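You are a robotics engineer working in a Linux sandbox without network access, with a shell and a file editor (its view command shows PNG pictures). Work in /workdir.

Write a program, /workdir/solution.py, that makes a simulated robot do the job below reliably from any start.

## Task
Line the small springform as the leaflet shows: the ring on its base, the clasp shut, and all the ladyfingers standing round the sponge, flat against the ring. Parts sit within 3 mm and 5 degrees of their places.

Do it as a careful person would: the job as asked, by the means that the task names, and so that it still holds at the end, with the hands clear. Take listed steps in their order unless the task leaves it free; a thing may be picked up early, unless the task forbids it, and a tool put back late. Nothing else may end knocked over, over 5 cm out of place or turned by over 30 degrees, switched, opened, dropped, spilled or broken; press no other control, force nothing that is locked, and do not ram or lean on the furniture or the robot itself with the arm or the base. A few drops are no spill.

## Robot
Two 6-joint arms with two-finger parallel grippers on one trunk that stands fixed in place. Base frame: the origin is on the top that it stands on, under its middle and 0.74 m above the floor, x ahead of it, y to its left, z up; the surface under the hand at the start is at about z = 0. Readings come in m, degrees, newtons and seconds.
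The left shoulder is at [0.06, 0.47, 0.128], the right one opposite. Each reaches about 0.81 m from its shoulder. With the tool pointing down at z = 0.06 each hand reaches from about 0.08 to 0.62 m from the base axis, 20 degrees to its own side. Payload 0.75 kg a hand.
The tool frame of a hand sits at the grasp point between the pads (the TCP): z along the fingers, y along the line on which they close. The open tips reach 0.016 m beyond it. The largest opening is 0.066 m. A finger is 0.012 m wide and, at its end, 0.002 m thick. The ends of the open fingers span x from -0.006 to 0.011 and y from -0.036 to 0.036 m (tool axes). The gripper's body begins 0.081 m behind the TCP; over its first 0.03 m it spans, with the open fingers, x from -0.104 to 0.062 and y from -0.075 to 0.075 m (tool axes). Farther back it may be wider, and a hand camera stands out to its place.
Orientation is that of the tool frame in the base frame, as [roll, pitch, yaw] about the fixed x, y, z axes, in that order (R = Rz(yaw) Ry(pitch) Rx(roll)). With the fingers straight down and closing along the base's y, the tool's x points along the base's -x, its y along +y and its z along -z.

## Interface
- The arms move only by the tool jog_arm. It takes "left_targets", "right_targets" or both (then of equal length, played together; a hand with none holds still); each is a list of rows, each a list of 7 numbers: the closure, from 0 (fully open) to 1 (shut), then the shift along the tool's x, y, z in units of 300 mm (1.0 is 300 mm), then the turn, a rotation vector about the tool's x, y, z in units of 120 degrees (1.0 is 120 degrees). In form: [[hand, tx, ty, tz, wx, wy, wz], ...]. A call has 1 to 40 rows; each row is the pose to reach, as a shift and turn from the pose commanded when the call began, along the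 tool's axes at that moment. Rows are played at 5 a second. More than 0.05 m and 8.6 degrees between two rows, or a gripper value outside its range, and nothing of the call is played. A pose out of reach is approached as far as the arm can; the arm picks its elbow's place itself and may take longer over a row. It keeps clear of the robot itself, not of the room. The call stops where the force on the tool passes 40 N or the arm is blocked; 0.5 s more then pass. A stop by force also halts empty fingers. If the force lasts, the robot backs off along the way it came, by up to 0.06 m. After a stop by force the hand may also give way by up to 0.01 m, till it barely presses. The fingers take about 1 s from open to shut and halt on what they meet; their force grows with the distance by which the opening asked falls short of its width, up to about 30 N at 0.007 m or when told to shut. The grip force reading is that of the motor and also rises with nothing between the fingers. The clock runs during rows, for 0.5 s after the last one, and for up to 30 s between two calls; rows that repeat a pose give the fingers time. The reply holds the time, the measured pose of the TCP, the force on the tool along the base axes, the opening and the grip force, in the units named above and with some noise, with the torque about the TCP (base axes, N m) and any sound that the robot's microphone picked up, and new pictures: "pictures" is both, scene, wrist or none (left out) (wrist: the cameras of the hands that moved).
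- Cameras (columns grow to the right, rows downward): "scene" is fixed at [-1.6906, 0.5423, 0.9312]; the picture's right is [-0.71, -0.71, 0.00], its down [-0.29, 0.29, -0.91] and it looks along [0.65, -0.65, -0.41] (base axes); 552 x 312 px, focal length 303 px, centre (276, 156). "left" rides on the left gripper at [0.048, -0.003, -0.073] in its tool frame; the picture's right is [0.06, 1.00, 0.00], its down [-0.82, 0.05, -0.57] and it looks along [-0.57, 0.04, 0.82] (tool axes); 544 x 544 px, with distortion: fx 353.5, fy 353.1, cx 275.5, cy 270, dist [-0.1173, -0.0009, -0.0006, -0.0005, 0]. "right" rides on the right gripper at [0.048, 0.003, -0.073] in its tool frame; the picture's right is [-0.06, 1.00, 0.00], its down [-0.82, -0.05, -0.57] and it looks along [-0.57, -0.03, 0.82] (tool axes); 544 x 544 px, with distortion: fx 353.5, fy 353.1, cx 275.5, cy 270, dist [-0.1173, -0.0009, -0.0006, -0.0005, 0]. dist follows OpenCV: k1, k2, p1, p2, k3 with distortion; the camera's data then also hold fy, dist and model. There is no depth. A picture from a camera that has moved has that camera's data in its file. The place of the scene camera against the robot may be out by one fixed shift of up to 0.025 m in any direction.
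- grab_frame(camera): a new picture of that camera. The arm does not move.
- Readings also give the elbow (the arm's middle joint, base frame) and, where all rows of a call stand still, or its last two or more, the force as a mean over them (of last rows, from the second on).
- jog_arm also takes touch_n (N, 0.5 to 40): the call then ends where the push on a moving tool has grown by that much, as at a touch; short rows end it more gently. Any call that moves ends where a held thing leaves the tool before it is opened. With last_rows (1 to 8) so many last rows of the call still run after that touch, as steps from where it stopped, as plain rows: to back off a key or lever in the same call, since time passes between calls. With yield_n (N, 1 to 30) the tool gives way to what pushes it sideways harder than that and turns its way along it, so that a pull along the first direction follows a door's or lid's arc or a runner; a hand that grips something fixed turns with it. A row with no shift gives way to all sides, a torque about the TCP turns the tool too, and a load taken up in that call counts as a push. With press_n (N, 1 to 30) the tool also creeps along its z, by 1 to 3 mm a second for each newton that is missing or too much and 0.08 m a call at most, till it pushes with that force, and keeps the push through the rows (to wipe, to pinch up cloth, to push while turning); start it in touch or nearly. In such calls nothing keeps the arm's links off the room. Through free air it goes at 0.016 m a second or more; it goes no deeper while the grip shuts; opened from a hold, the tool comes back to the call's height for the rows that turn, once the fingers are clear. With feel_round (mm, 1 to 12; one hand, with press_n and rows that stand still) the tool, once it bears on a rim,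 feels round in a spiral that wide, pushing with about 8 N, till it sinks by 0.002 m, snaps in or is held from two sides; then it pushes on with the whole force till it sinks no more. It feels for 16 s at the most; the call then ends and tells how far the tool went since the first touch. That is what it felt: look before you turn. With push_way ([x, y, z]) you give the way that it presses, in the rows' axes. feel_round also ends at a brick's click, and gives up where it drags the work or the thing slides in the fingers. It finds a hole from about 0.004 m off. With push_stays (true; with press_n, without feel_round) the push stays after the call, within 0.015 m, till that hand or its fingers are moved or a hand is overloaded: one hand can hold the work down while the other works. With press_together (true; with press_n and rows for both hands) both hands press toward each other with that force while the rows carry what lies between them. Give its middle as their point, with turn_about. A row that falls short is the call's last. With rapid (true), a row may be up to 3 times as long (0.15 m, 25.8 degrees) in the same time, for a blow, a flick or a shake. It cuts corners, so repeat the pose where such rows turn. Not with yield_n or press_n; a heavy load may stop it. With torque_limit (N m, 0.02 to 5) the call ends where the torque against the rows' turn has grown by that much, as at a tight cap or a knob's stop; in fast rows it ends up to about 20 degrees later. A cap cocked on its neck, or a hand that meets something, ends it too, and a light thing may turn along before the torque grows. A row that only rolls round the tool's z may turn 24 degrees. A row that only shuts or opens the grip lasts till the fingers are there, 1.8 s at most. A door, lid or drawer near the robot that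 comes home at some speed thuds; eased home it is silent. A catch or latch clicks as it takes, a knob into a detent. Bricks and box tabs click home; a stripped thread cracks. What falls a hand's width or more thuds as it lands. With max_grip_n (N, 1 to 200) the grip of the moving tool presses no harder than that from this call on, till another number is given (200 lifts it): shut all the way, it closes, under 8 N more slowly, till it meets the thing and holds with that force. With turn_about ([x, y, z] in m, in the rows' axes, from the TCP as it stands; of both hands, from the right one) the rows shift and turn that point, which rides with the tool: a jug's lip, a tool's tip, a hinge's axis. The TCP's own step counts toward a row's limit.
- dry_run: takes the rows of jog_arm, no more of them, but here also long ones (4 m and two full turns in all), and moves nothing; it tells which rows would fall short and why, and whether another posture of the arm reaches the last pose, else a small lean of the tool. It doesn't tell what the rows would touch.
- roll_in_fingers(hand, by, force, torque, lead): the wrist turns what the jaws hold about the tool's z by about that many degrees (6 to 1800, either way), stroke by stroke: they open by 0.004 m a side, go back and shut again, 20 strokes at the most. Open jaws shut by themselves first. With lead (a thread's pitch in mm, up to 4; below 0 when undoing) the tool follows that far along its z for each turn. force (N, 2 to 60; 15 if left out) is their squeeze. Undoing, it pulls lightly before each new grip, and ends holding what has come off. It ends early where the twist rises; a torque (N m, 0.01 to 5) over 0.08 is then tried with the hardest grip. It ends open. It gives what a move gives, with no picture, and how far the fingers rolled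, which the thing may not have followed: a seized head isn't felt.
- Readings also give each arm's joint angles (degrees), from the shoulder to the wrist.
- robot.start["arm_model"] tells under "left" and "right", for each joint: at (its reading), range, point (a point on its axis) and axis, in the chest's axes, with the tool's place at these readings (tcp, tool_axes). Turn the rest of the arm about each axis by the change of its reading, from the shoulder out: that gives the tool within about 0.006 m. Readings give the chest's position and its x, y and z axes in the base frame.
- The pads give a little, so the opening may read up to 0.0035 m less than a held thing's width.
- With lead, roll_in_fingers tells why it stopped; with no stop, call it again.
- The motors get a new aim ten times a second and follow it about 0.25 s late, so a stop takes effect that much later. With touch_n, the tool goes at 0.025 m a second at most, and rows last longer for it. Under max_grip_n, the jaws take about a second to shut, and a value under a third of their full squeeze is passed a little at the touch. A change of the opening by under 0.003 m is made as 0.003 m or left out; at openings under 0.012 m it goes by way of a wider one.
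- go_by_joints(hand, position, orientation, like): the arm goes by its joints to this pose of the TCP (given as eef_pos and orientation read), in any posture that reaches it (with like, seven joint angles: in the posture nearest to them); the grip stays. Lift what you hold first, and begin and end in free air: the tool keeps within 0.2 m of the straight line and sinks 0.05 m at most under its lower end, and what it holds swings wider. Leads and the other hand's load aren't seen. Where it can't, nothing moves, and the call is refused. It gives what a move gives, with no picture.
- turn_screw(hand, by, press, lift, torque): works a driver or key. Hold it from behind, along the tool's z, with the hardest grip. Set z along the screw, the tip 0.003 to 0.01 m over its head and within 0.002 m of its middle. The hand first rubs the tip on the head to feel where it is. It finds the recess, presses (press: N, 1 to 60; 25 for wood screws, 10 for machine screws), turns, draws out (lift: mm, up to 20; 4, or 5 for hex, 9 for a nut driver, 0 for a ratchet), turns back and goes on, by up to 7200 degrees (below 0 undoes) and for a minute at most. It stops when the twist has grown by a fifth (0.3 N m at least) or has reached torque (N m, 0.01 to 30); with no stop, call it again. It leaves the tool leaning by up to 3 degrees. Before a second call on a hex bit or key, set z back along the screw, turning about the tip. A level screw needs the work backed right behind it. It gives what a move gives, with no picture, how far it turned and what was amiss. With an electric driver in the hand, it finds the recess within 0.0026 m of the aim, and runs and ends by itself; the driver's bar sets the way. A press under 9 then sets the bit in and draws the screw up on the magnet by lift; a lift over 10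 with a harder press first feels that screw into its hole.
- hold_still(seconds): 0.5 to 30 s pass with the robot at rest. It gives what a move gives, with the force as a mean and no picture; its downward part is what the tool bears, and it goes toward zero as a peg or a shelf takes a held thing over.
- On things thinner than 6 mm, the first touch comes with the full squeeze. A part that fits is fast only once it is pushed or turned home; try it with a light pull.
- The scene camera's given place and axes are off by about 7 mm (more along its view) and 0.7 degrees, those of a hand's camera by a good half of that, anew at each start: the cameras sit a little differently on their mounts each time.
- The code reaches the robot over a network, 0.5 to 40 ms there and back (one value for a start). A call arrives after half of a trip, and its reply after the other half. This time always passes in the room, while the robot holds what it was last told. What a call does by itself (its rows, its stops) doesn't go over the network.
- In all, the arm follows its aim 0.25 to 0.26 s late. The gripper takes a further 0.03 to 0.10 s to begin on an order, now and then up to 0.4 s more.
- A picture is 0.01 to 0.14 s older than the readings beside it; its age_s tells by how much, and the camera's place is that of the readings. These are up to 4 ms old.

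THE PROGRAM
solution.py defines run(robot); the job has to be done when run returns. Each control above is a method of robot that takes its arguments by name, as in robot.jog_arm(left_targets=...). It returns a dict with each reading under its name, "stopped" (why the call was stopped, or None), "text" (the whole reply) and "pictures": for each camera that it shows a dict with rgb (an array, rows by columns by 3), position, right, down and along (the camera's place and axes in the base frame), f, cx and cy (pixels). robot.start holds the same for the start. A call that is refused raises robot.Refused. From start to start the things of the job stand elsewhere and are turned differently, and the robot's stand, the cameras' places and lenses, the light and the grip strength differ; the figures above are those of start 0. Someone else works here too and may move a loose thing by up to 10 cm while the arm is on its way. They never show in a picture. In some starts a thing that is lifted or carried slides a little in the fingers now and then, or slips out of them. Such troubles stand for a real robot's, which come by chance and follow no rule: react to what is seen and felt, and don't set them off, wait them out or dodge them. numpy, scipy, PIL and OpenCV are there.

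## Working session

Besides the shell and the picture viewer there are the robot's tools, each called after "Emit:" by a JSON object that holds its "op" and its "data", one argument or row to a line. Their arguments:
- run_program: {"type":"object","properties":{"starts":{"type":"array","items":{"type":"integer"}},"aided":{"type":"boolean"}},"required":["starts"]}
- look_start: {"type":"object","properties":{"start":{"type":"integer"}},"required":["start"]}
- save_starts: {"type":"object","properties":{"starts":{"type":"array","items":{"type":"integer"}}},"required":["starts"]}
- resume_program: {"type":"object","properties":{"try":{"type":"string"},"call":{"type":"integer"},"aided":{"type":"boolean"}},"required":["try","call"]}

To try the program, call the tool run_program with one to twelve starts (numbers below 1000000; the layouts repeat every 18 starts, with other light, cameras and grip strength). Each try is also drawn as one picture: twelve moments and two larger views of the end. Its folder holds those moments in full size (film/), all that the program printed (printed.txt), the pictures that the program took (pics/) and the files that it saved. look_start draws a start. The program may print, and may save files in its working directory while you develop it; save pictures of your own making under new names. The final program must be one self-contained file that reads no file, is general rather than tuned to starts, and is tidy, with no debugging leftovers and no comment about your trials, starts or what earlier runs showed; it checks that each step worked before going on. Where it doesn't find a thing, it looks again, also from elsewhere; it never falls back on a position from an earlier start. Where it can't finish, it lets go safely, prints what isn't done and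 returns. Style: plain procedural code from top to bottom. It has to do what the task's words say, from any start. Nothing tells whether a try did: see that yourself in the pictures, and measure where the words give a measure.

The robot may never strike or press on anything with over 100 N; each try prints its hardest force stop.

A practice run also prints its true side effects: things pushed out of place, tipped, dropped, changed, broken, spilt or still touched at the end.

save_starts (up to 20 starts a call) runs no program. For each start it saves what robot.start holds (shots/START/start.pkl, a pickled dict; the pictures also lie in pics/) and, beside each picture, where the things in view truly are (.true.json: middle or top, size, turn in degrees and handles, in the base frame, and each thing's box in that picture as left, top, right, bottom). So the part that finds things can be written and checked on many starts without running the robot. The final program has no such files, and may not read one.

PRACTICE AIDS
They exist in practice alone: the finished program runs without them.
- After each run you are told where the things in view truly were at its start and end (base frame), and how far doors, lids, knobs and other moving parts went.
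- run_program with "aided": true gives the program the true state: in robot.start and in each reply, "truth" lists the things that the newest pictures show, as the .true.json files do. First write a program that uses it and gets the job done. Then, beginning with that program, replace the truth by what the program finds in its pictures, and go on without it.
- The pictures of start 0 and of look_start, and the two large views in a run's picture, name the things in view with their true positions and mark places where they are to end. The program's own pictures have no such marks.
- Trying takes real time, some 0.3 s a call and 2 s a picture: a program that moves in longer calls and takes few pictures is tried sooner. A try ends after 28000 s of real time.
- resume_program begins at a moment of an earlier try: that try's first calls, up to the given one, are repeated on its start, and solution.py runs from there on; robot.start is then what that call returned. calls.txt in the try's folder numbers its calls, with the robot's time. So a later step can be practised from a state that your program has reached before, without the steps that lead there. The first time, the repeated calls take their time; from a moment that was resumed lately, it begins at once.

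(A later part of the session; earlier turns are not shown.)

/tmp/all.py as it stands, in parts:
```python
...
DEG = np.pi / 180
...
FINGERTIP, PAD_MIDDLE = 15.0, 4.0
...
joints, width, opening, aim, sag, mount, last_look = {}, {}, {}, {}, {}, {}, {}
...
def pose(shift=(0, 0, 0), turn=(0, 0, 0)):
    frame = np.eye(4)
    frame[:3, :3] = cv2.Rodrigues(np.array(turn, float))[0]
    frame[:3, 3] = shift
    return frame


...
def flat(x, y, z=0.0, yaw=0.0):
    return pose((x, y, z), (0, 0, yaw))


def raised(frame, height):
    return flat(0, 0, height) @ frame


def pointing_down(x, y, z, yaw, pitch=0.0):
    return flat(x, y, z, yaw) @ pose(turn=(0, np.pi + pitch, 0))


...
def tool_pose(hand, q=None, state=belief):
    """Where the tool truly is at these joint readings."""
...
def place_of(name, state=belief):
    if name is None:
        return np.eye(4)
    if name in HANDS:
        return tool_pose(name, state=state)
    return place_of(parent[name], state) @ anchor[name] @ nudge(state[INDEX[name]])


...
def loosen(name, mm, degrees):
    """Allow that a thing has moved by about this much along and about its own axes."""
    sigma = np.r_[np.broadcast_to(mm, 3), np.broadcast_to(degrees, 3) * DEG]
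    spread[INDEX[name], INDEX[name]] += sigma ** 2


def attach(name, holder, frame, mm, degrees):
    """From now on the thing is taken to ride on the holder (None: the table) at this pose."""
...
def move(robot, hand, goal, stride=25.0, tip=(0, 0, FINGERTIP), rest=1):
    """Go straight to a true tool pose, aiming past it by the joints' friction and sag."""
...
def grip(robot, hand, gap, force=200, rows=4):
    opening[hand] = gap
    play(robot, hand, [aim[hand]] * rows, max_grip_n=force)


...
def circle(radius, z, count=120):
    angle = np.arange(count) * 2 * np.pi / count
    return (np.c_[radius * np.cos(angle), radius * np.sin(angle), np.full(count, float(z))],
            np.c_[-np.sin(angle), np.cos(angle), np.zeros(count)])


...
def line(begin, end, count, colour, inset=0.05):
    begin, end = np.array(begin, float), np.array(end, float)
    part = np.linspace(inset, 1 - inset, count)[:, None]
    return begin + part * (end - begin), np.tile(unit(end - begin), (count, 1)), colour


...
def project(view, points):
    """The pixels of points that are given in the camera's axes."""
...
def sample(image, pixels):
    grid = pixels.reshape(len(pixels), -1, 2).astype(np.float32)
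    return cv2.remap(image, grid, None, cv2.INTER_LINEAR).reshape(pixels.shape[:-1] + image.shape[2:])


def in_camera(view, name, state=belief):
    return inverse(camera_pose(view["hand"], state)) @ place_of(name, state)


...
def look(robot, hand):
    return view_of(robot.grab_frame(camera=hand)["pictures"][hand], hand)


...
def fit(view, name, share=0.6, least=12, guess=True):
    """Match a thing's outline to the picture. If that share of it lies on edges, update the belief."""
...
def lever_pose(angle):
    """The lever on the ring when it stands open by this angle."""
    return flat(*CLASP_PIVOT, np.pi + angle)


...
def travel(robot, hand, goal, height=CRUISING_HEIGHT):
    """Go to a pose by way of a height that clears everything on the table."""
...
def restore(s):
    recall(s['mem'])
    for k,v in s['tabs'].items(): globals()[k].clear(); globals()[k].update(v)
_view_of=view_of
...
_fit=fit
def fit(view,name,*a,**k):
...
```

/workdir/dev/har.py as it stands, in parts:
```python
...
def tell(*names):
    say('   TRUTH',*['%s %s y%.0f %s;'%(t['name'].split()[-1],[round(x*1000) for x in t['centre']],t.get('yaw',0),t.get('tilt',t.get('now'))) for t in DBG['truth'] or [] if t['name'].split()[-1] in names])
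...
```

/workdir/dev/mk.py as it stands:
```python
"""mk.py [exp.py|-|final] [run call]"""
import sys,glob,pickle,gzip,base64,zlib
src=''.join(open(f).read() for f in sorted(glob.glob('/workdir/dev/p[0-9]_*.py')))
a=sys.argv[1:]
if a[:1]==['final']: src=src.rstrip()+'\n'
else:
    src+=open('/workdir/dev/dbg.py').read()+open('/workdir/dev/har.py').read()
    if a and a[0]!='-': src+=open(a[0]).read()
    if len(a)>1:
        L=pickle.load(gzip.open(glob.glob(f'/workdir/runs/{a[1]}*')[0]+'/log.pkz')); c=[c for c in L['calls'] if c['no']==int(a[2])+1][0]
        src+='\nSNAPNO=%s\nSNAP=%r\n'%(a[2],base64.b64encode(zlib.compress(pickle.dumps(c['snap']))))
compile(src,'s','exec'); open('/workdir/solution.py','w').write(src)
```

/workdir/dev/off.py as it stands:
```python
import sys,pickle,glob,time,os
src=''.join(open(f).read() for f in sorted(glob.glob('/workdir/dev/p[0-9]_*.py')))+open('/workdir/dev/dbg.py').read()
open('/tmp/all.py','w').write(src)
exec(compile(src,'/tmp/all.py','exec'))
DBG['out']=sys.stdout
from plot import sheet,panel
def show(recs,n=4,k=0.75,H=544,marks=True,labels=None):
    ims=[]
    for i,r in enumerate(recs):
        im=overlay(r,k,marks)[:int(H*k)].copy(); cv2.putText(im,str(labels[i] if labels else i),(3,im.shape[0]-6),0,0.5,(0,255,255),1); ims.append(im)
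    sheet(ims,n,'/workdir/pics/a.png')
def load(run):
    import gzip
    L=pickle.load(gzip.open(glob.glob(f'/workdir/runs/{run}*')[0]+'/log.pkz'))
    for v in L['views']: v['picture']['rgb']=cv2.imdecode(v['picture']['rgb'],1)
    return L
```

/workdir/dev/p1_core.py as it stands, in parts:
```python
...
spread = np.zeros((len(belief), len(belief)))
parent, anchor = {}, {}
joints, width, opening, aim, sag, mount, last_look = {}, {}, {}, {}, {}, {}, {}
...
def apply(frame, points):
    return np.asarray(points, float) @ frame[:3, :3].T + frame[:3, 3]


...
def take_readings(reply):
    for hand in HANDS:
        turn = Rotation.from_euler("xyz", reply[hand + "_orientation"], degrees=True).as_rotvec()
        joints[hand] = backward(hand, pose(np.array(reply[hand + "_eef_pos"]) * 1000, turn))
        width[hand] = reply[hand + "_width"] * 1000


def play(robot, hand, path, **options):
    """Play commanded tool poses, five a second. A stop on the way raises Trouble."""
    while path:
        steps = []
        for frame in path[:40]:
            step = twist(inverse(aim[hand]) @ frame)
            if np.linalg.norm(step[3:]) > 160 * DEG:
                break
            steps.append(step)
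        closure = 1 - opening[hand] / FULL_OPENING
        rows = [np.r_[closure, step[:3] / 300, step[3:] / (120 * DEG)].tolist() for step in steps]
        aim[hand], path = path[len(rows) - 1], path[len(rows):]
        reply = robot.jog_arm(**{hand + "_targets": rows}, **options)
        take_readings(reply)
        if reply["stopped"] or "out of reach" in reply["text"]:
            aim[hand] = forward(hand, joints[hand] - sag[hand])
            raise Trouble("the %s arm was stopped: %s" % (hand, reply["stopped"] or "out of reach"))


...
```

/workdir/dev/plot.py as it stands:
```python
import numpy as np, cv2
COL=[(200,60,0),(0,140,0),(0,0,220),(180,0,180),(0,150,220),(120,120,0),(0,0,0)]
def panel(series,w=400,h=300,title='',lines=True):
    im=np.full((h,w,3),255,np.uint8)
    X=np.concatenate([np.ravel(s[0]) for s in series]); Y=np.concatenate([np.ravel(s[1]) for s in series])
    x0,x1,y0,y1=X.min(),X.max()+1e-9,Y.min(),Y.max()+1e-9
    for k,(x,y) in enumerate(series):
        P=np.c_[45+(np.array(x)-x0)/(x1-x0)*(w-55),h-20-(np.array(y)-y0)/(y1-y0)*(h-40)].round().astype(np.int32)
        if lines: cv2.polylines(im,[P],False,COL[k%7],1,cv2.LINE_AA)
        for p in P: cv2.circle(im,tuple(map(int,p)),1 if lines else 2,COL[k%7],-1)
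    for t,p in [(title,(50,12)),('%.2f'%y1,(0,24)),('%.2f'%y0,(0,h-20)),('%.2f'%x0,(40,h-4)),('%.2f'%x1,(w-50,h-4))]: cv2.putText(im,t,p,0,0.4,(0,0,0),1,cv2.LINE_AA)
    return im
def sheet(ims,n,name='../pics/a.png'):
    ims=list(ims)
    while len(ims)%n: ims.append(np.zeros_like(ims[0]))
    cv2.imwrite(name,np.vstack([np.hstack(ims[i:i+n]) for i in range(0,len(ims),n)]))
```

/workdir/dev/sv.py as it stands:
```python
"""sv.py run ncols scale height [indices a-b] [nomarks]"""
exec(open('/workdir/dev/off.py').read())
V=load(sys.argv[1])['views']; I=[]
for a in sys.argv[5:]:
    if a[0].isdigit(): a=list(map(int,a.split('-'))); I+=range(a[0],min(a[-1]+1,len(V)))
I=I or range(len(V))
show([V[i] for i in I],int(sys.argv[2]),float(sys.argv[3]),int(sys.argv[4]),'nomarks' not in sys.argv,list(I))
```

View /workdir/pics/a.png

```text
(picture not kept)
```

```bash
cd /workdir/dev; tail -5 ../runs/009*/calls.txt | cut -c1-150; cat > x3.py <<'E'

def experiment(robot):
    h='left'
    def see():
        v=look(robot,h); loosen('base',(2,2,0),0); loosen('ring',0,(0,0,2)); loosen('lever',0,(0,0,3)); fit(v,'base'); fit(v,'ring'); fit(v,'lever'); tell('base','ring','clasp')
    attach('lever','ring',lever_pose(5*DEG),0.1,(0.1,0.1,1)); loosen('ring',0,(0,0,4)); see()
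    def at(z): return place_of('ring')@pointing_down(-22,-64,43+z,-12*DEG)@pose((-PAD_MIDDLE,0,0))
    opening[h]=30
    move(robot,h,at(30)); see()
    move(robot,h,at(0),10); see()
    for g in (22,18,14,10,0):
        grip(robot,h,g); see()
    grip(robot,h,26); see()
    move(robot,h,raised(tool_pose(h),50)); see()
    G=flat(0,0,0,-50*DEG)@pointing_down(62,0,44,-np.pi/2)@pose((-PAD_MIDDLE,0,0))
    travel(robot,h,raised(place_of('ring')@G,30)); see()
    move(robot,h,place_of('ring')@G,10); grip(robot,h,0); see()
    move(robot,h,raised(tool_pose(h),6),3); see()
E
python3 mk.py x3.py 009 75
```

```text
74 66.5 s jog_arm
75 66.5 s grab_frame
76 67.5 s jog_arm
77 72.3 s jog_arm
78 72.3 s grab_frame
```

Emit:
{"op": "resume_program", "data": {
  "try": "009_start4",
  "call": 75,
  "aided": true
}}

```text
start 4: the program ran to its end; ended at 95 s after 29 calls; force stops 0; side effects: pan ring is still touched; picture: runs/010_start4/film.png
truly, at the start (base frame, m): small pan base middle [0.341, 0.056, 0.015], turned -155.0 degrees; small pan ring middle [0.353, 0.253, 0.026], turned -116.0 degrees; ladyfinger middle [0.327, -0.301, 0.052], turned 166.0 degrees; ladyfinger middle [0.335, -0.266, 0.052], turned 166.0 degrees; ladyfinger middle [0.344, -0.231, 0.052], turned 166.0 degrees; ladyfinger middle [0.352, -0.196, 0.052], turned 166.0 degrees; ladyfinger middle [0.361, -0.161, 0.052], turned 166.0 degrees; ladyfinger middle [0.37, -0.126, 0.052], turned 166.0 degrees; ladyfinger middle [0.272, -0.288, 0.052], turned 166.0 degrees; ladyfinger middle [0.281, -0.253, 0.052], turned 166.0 degrees; ladyfinger middle [0.289, -0.218, 0.052], turned 166.0 degrees; ladyfinger middle [0.298, -0.183, 0.052], turned 166.0 degrees; ladyfinger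 middle [0.307, -0.148, 0.052], turned 166.0 degrees; ladyfinger middle [0.315, -0.113, 0.052], turned 166.0 degrees; biscuit rack middle [0.321, -0.207, 0.015], turned -104.0 degrees; springform leaflet middle [0.585, 0.025, 0.133], turned -85.0 degrees
truly, at the end (base frame, m): small pan base middle [0.355, 0.04, 0.015], turned -153.0 degrees; small pan ring middle [0.355, 0.042, 0.035], turned 162.0 degrees; ladyfinger middle [0.327, -0.301, 0.052], turned 166.0 degrees; ladyfinger middle [0.335, -0.266, 0.052], turned 166.0 degrees; ladyfinger middle [0.344, -0.231, 0.052], turned 166.0 degrees; ladyfinger middle [0.352, -0.196, 0.052], turned 166.0 degrees; ladyfinger middle [0.361, -0.161, 0.052], turned 166.0 degrees; ladyfinger middle [0.37, -0.126, 0.052], turned 166.0 degrees; ladyfinger middle [0.272, -0.288, 0.052], turned 166.0 degrees; ladyfinger middle [0.281, -0.253, 0.052], turned 166.0 degrees; ladyfinger middle [0.289, -0.218, 0.052], turned 166.0 degrees; ladyfinger middle [0.298, -0.183, 0.052], turned 166.0 degrees; ladyfinger middle [0.307, -0.148, 0.052], turned 166.0 degrees; ladyfinger middle [0.315, -0.113, 0.052], turned 166.0 degrees; small pan clasp middle [0.389, 0.104, 0.034], turned to 0.0 degrees (shut 0.0, open 90.0); springform leaflet middle [0.585, 0.025, 0.133], turned -85.0 degrees
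truly, parts that move: small pan clasp turns from 0 (shut) to 90 (open) degrees: 90 at the start, -0 to 90 on the way, 0 at the end
```

```bash
cd /workdir/dev; grep -v "fit base\|fit ring" ../runs/010*/say.txt; python3 sv.py 010 5 0.6 330
```

```text
[c76 v0 t0]   fit lever OK n24 q0.67 chi1 d4.5 (12.0 -68.5 28.0 yaw -173.5 lean 0.0) ring
[c76 v0 t0]    TRUTH base [341, 61, 15] y-156 0; ring [341, 61, 29] y159 0; clasp [379, 124, 31] y0 5.0;
[c77 v0 t68] move left [380.9 118.9  75.8] yaw 147 err [  2.2  -4.1 -44.2] [-0.4 -0.5 -0. ] F [-6.9, 6.9, 2.0] w 29.7
[c78 v1 t68]   fit lever FAIL n24 q0.46 chi1 d0.0 (12.0 -68.5 28.0 yaw -173.5 lean 0.0) ring
[c78 v1 t68]    TRUTH base [341, 61, 15] y-156 0; ring [341, 60, 29] y158 0; clasp [379, 123, 31] y0 5.0;
[c79 v1 t69] move left [379.9 118.2  45.8] yaw 147 err [  9.   -5.4 -21.2] [-1.9 -1.7 -0.3] F [3.3, 0.1, 12.7] w 29.0
[c80 v2 t69]   fit lever FAIL n24 q0.42 chi1 d0.0 (12.0 -68.5 28.0 yaw -173.5 lean 0.0) ring
[c80 v2 t69]    TRUTH base [341, 60, 15] y-156 0; ring [341, 60, 29] y158 0; clasp [380, 122, 31] y0 5.0;
[c81 v2 t71] grip left (22,) {} w 22.8 f 7.0 F [1.7, 0.4, 9.5]
[c82 v3 t71]   fit lever FAIL n24 q0.46 chi1 d0.0 (12.0 -68.5 28.0 yaw -173.5 lean 0.0) ring
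[c82 v3 t71]    TRUTH base [341, 60, 15] y-156 0; ring [342, 59, 29] y159 0; clasp [380, 120, 31] y0 2.3;
[c83 v3 t73] !! None ['heard: click']
[c83 v3 t73] grip left (18,) {} w 20.8 f 19.7 F [3.0, -1.7, 12.4]
[c84 v4 t73]   fit lever FAIL n24 q0.46 chi2 d0.0 (12.0 -68.5 28.0 yaw -173.5 lean 0.0) ring
[c84 v4 t73]    TRUTH base [341, 60, 15] y-156 0; ring [342, 59, 29] y159 0; clasp [379, 119, 31] y0 -0.0;
[c85 v4 t74] grip left (14,) {} w 20.5 f 33.2 F [-0.2, 2.3, 7.7]
[c86 v5 t74]   fit lever OK n24 q0.62 chi2 d7.8 (12.0 -68.5 28.0 yaw -175.5 lean 0.0) ring
[c86 v5 t74]    TRUTH base [341, 60, 15] y-156 0; ring [341, 59, 29] y159 0; clasp [379, 119, 31] y0 -0.0;
[c87 v5 t76] grip left (10,) {} w 20.5 f 32.3 F [-1.4, 2.8, 7.6]
[c88 v6 t76]   fit lever FAIL n24 q0.46 chi0 d0.0 (12.0 -68.5 28.0 yaw -175.6 lean 0.0) ring
[c88 v6 t76]    TRUTH base [341, 60, 15] y-156 0; ring [341, 59, 29] y159 0; clasp [379, 119, 31] y0 -0.0;
[c89 v6 t77] grip left (0,) {} w 20.5 f 32.6 F [-1.0, 3.1, 7.0]
[c90 v7 t77]   fit lever FAIL n24 q0.54 chi0 d0.0 (12.0 -68.5 28.0 yaw -175.6 lean 0.0) ring
[c90 v7 t77]    TRUTH base [341, 60, 15] y-156 0; ring [341, 59, 29] y159 0; clasp [379, 119, 31] y0 -0.0;
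[c91 v7 t79] grip left (26,) {} w 26.1 f 0.0 F [4.2, -1.1, 11.6]
[c92 v8 t79]   fit lever FAIL n24 q0.46 chi0 d0.0 (12.0 -68.5 28.0 yaw -175.6 lean 0.0) ring
[c92 v8 t79]    TRUTH base [341, 58, 15] y-157 0; ring [341, 58, 29] y158 0; clasp [379, 118, 31] y0 0.0;
[c93 v8 t80] move left [388.1 112.2  74.1] yaw 146 err [  0.   -6.6 -31.2] [-1.1 -0.7 -0. ] F [1.1, -0.7, -4.4] w 26.4
[c94 v9 t80]   fit lever FAIL n24 q0.46 chi0 d0.0 (12.0 -68.5 28.0 yaw -175.6 lean 0.0) ring
[c94 v9 t80]    TRUTH base [340, 58, 15] y-156 0; ring [341, 58, 29] y158 0; clasp [379, 118, 31] y0 0.0;
[c95 v9 t81] move left [389.6 107.3 140. ] yaw 146 err [ -0.2  -2.1 -22.5] [-1.2 -1.3 -0. ] F [0.8, -0.5, -4.1] w 26.4
[c97 v9 t88] move left [326.7 121.8 140. ] yaw 14 err [ -0.6  -4.2 -19.8] [-1.7 -1.1 -0.7] F [7.9, -7.0, -0.6] w 26.4
[c98 v9 t90] move left [326.7 121.8  76.5] yaw 14 err [  4.5 -11.5 -16.8] [-2.1 -1.2 -0.2] F [0.6, -0.6, 3.1] w 26.4
[c99 v10 t90]   fit lever unseen 0
[c99 v10 t90]    TRUTH base [340, 58, 15] y-156 0; ring [341, 58, 29] y158 0; clasp [379, 118, 31] y0 0.0;
[c100 v10 t91] move left [324.9 119.9  46.5] yaw 14 err [  8.4 -11.5  -1.9] [-2.5 -1.5 -0.2] F [-5.1, 5.8, 13.3] w 26.4
[c101 v10 t93] grip left (0,) {} w 3.0 f 33.5 F [-0.9, 1.1, 7.2]
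[c102 v11 t93]   fit lever unseen 0
[c102 v11 t93]    TRUTH base [349, 47, 15] y-154 0; ring [350, 48, 31] y162 2; clasp [384, 111, 31] y0 0.0;
[c103 v11 t95] move left [334.8 110.5  44.7] yaw 14 err [ 4.3 -6.8 -4.1] [-1.8 -1.3  0.3] F [-2.3, 2.8, -3.5] w 3.0
[c104 v12 t95]   fit lever unseen 0
[c104 v12 t95]    TRUTH base [355, 40, 15] y-153 0; ring [355, 42, 35] y162 4; clasp [389, 104, 34] y0 0.0;
```

View /workdir/pics/a.png

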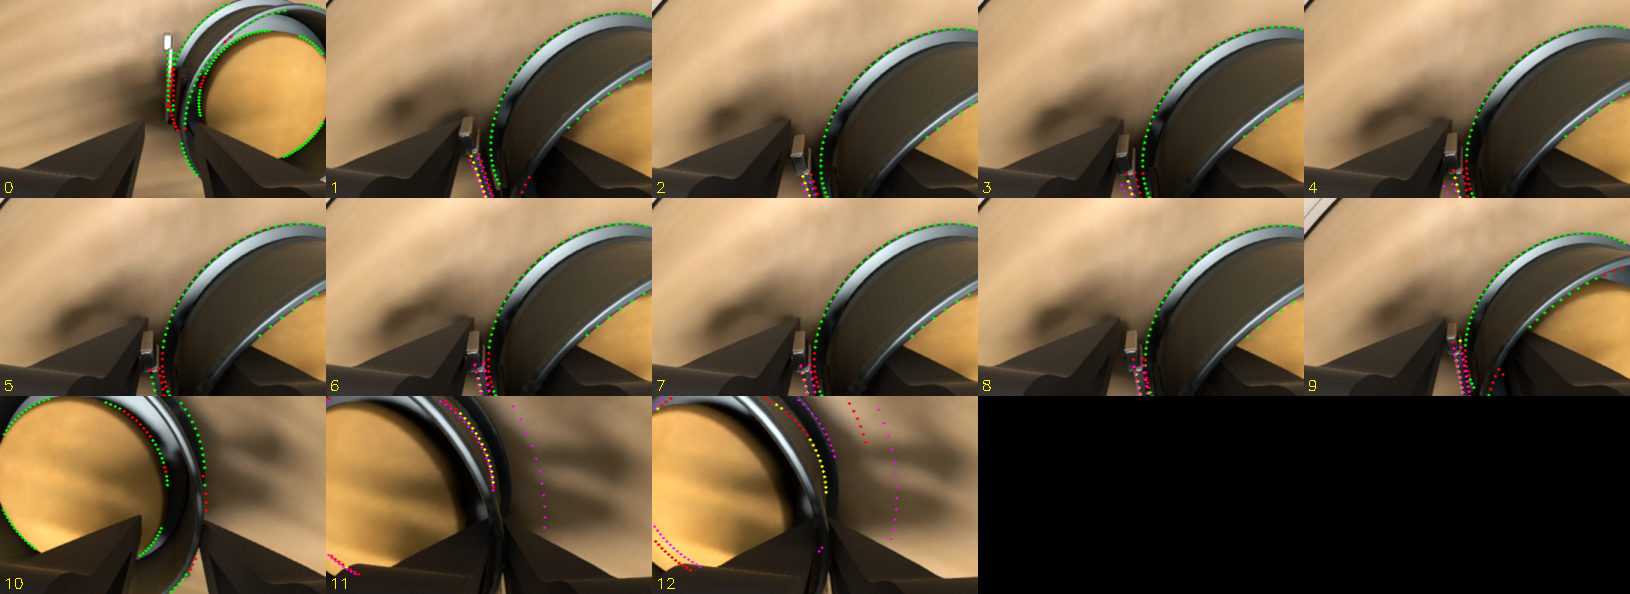

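```bash
cd /workdir/dev; python3 - <<'E'
s=open('p1_core.py').read()
s=s.replace('''        aim[hand], path = path[len(rows) - 1], path[len(rows):]
        reply = robot.jog_arm(**{hand + "_targets": rows}, **options)
''','''        reply = robot.jog_arm(**{hand + "_targets": rows}, **options)
        aim[hand], path = path[len(rows) - 1], path[len(rows):]
''')
s=s.replace('''        width[hand] = reply[hand + "_width"] * 1000
''','''        width[hand] = reply[hand + "_width"] * 1000
    sounds.extend(line for line in reply["text"].splitlines() if line.startswith("heard"))
''').replace("parent, anchor = {}, {}","parent, anchor, sounds = {}, {}, []")
open('p1_core.py','w').write(s)
E
cat > v3.py <<'E'
exec(open('off.py').read())
ims=[]
for run,i in (('009',0),('009',1),('009',6),('009',7),('010',0),('010',5)):
    L=load(run); r=L['views'][i]; restore(r['snap']); v=_view_of(r['picture'],r['hand'])
    for f in r['fits']: _fit(v,f['name'],0.3)
    x,y=np.meshgrid(np.arange(-8,58,.1),np.arange(12,-14,-.1))
    im=sample(v['rgb'],project(v,apply(in_camera(v,'lever'),np.dstack([x,y,0*x+9]))))[:,:,::-1].copy()
    for a in range(0,60,5):
        for b in range(-10,11,5): cv2.circle(im,(80+a*10,120-b*10),2 if b==0 and a%10==0 else 1,(0,255,0),-1)
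    ims.append(im)
sheet(ims,2)
E
python3 v3.py
```

```text
(no output)
```

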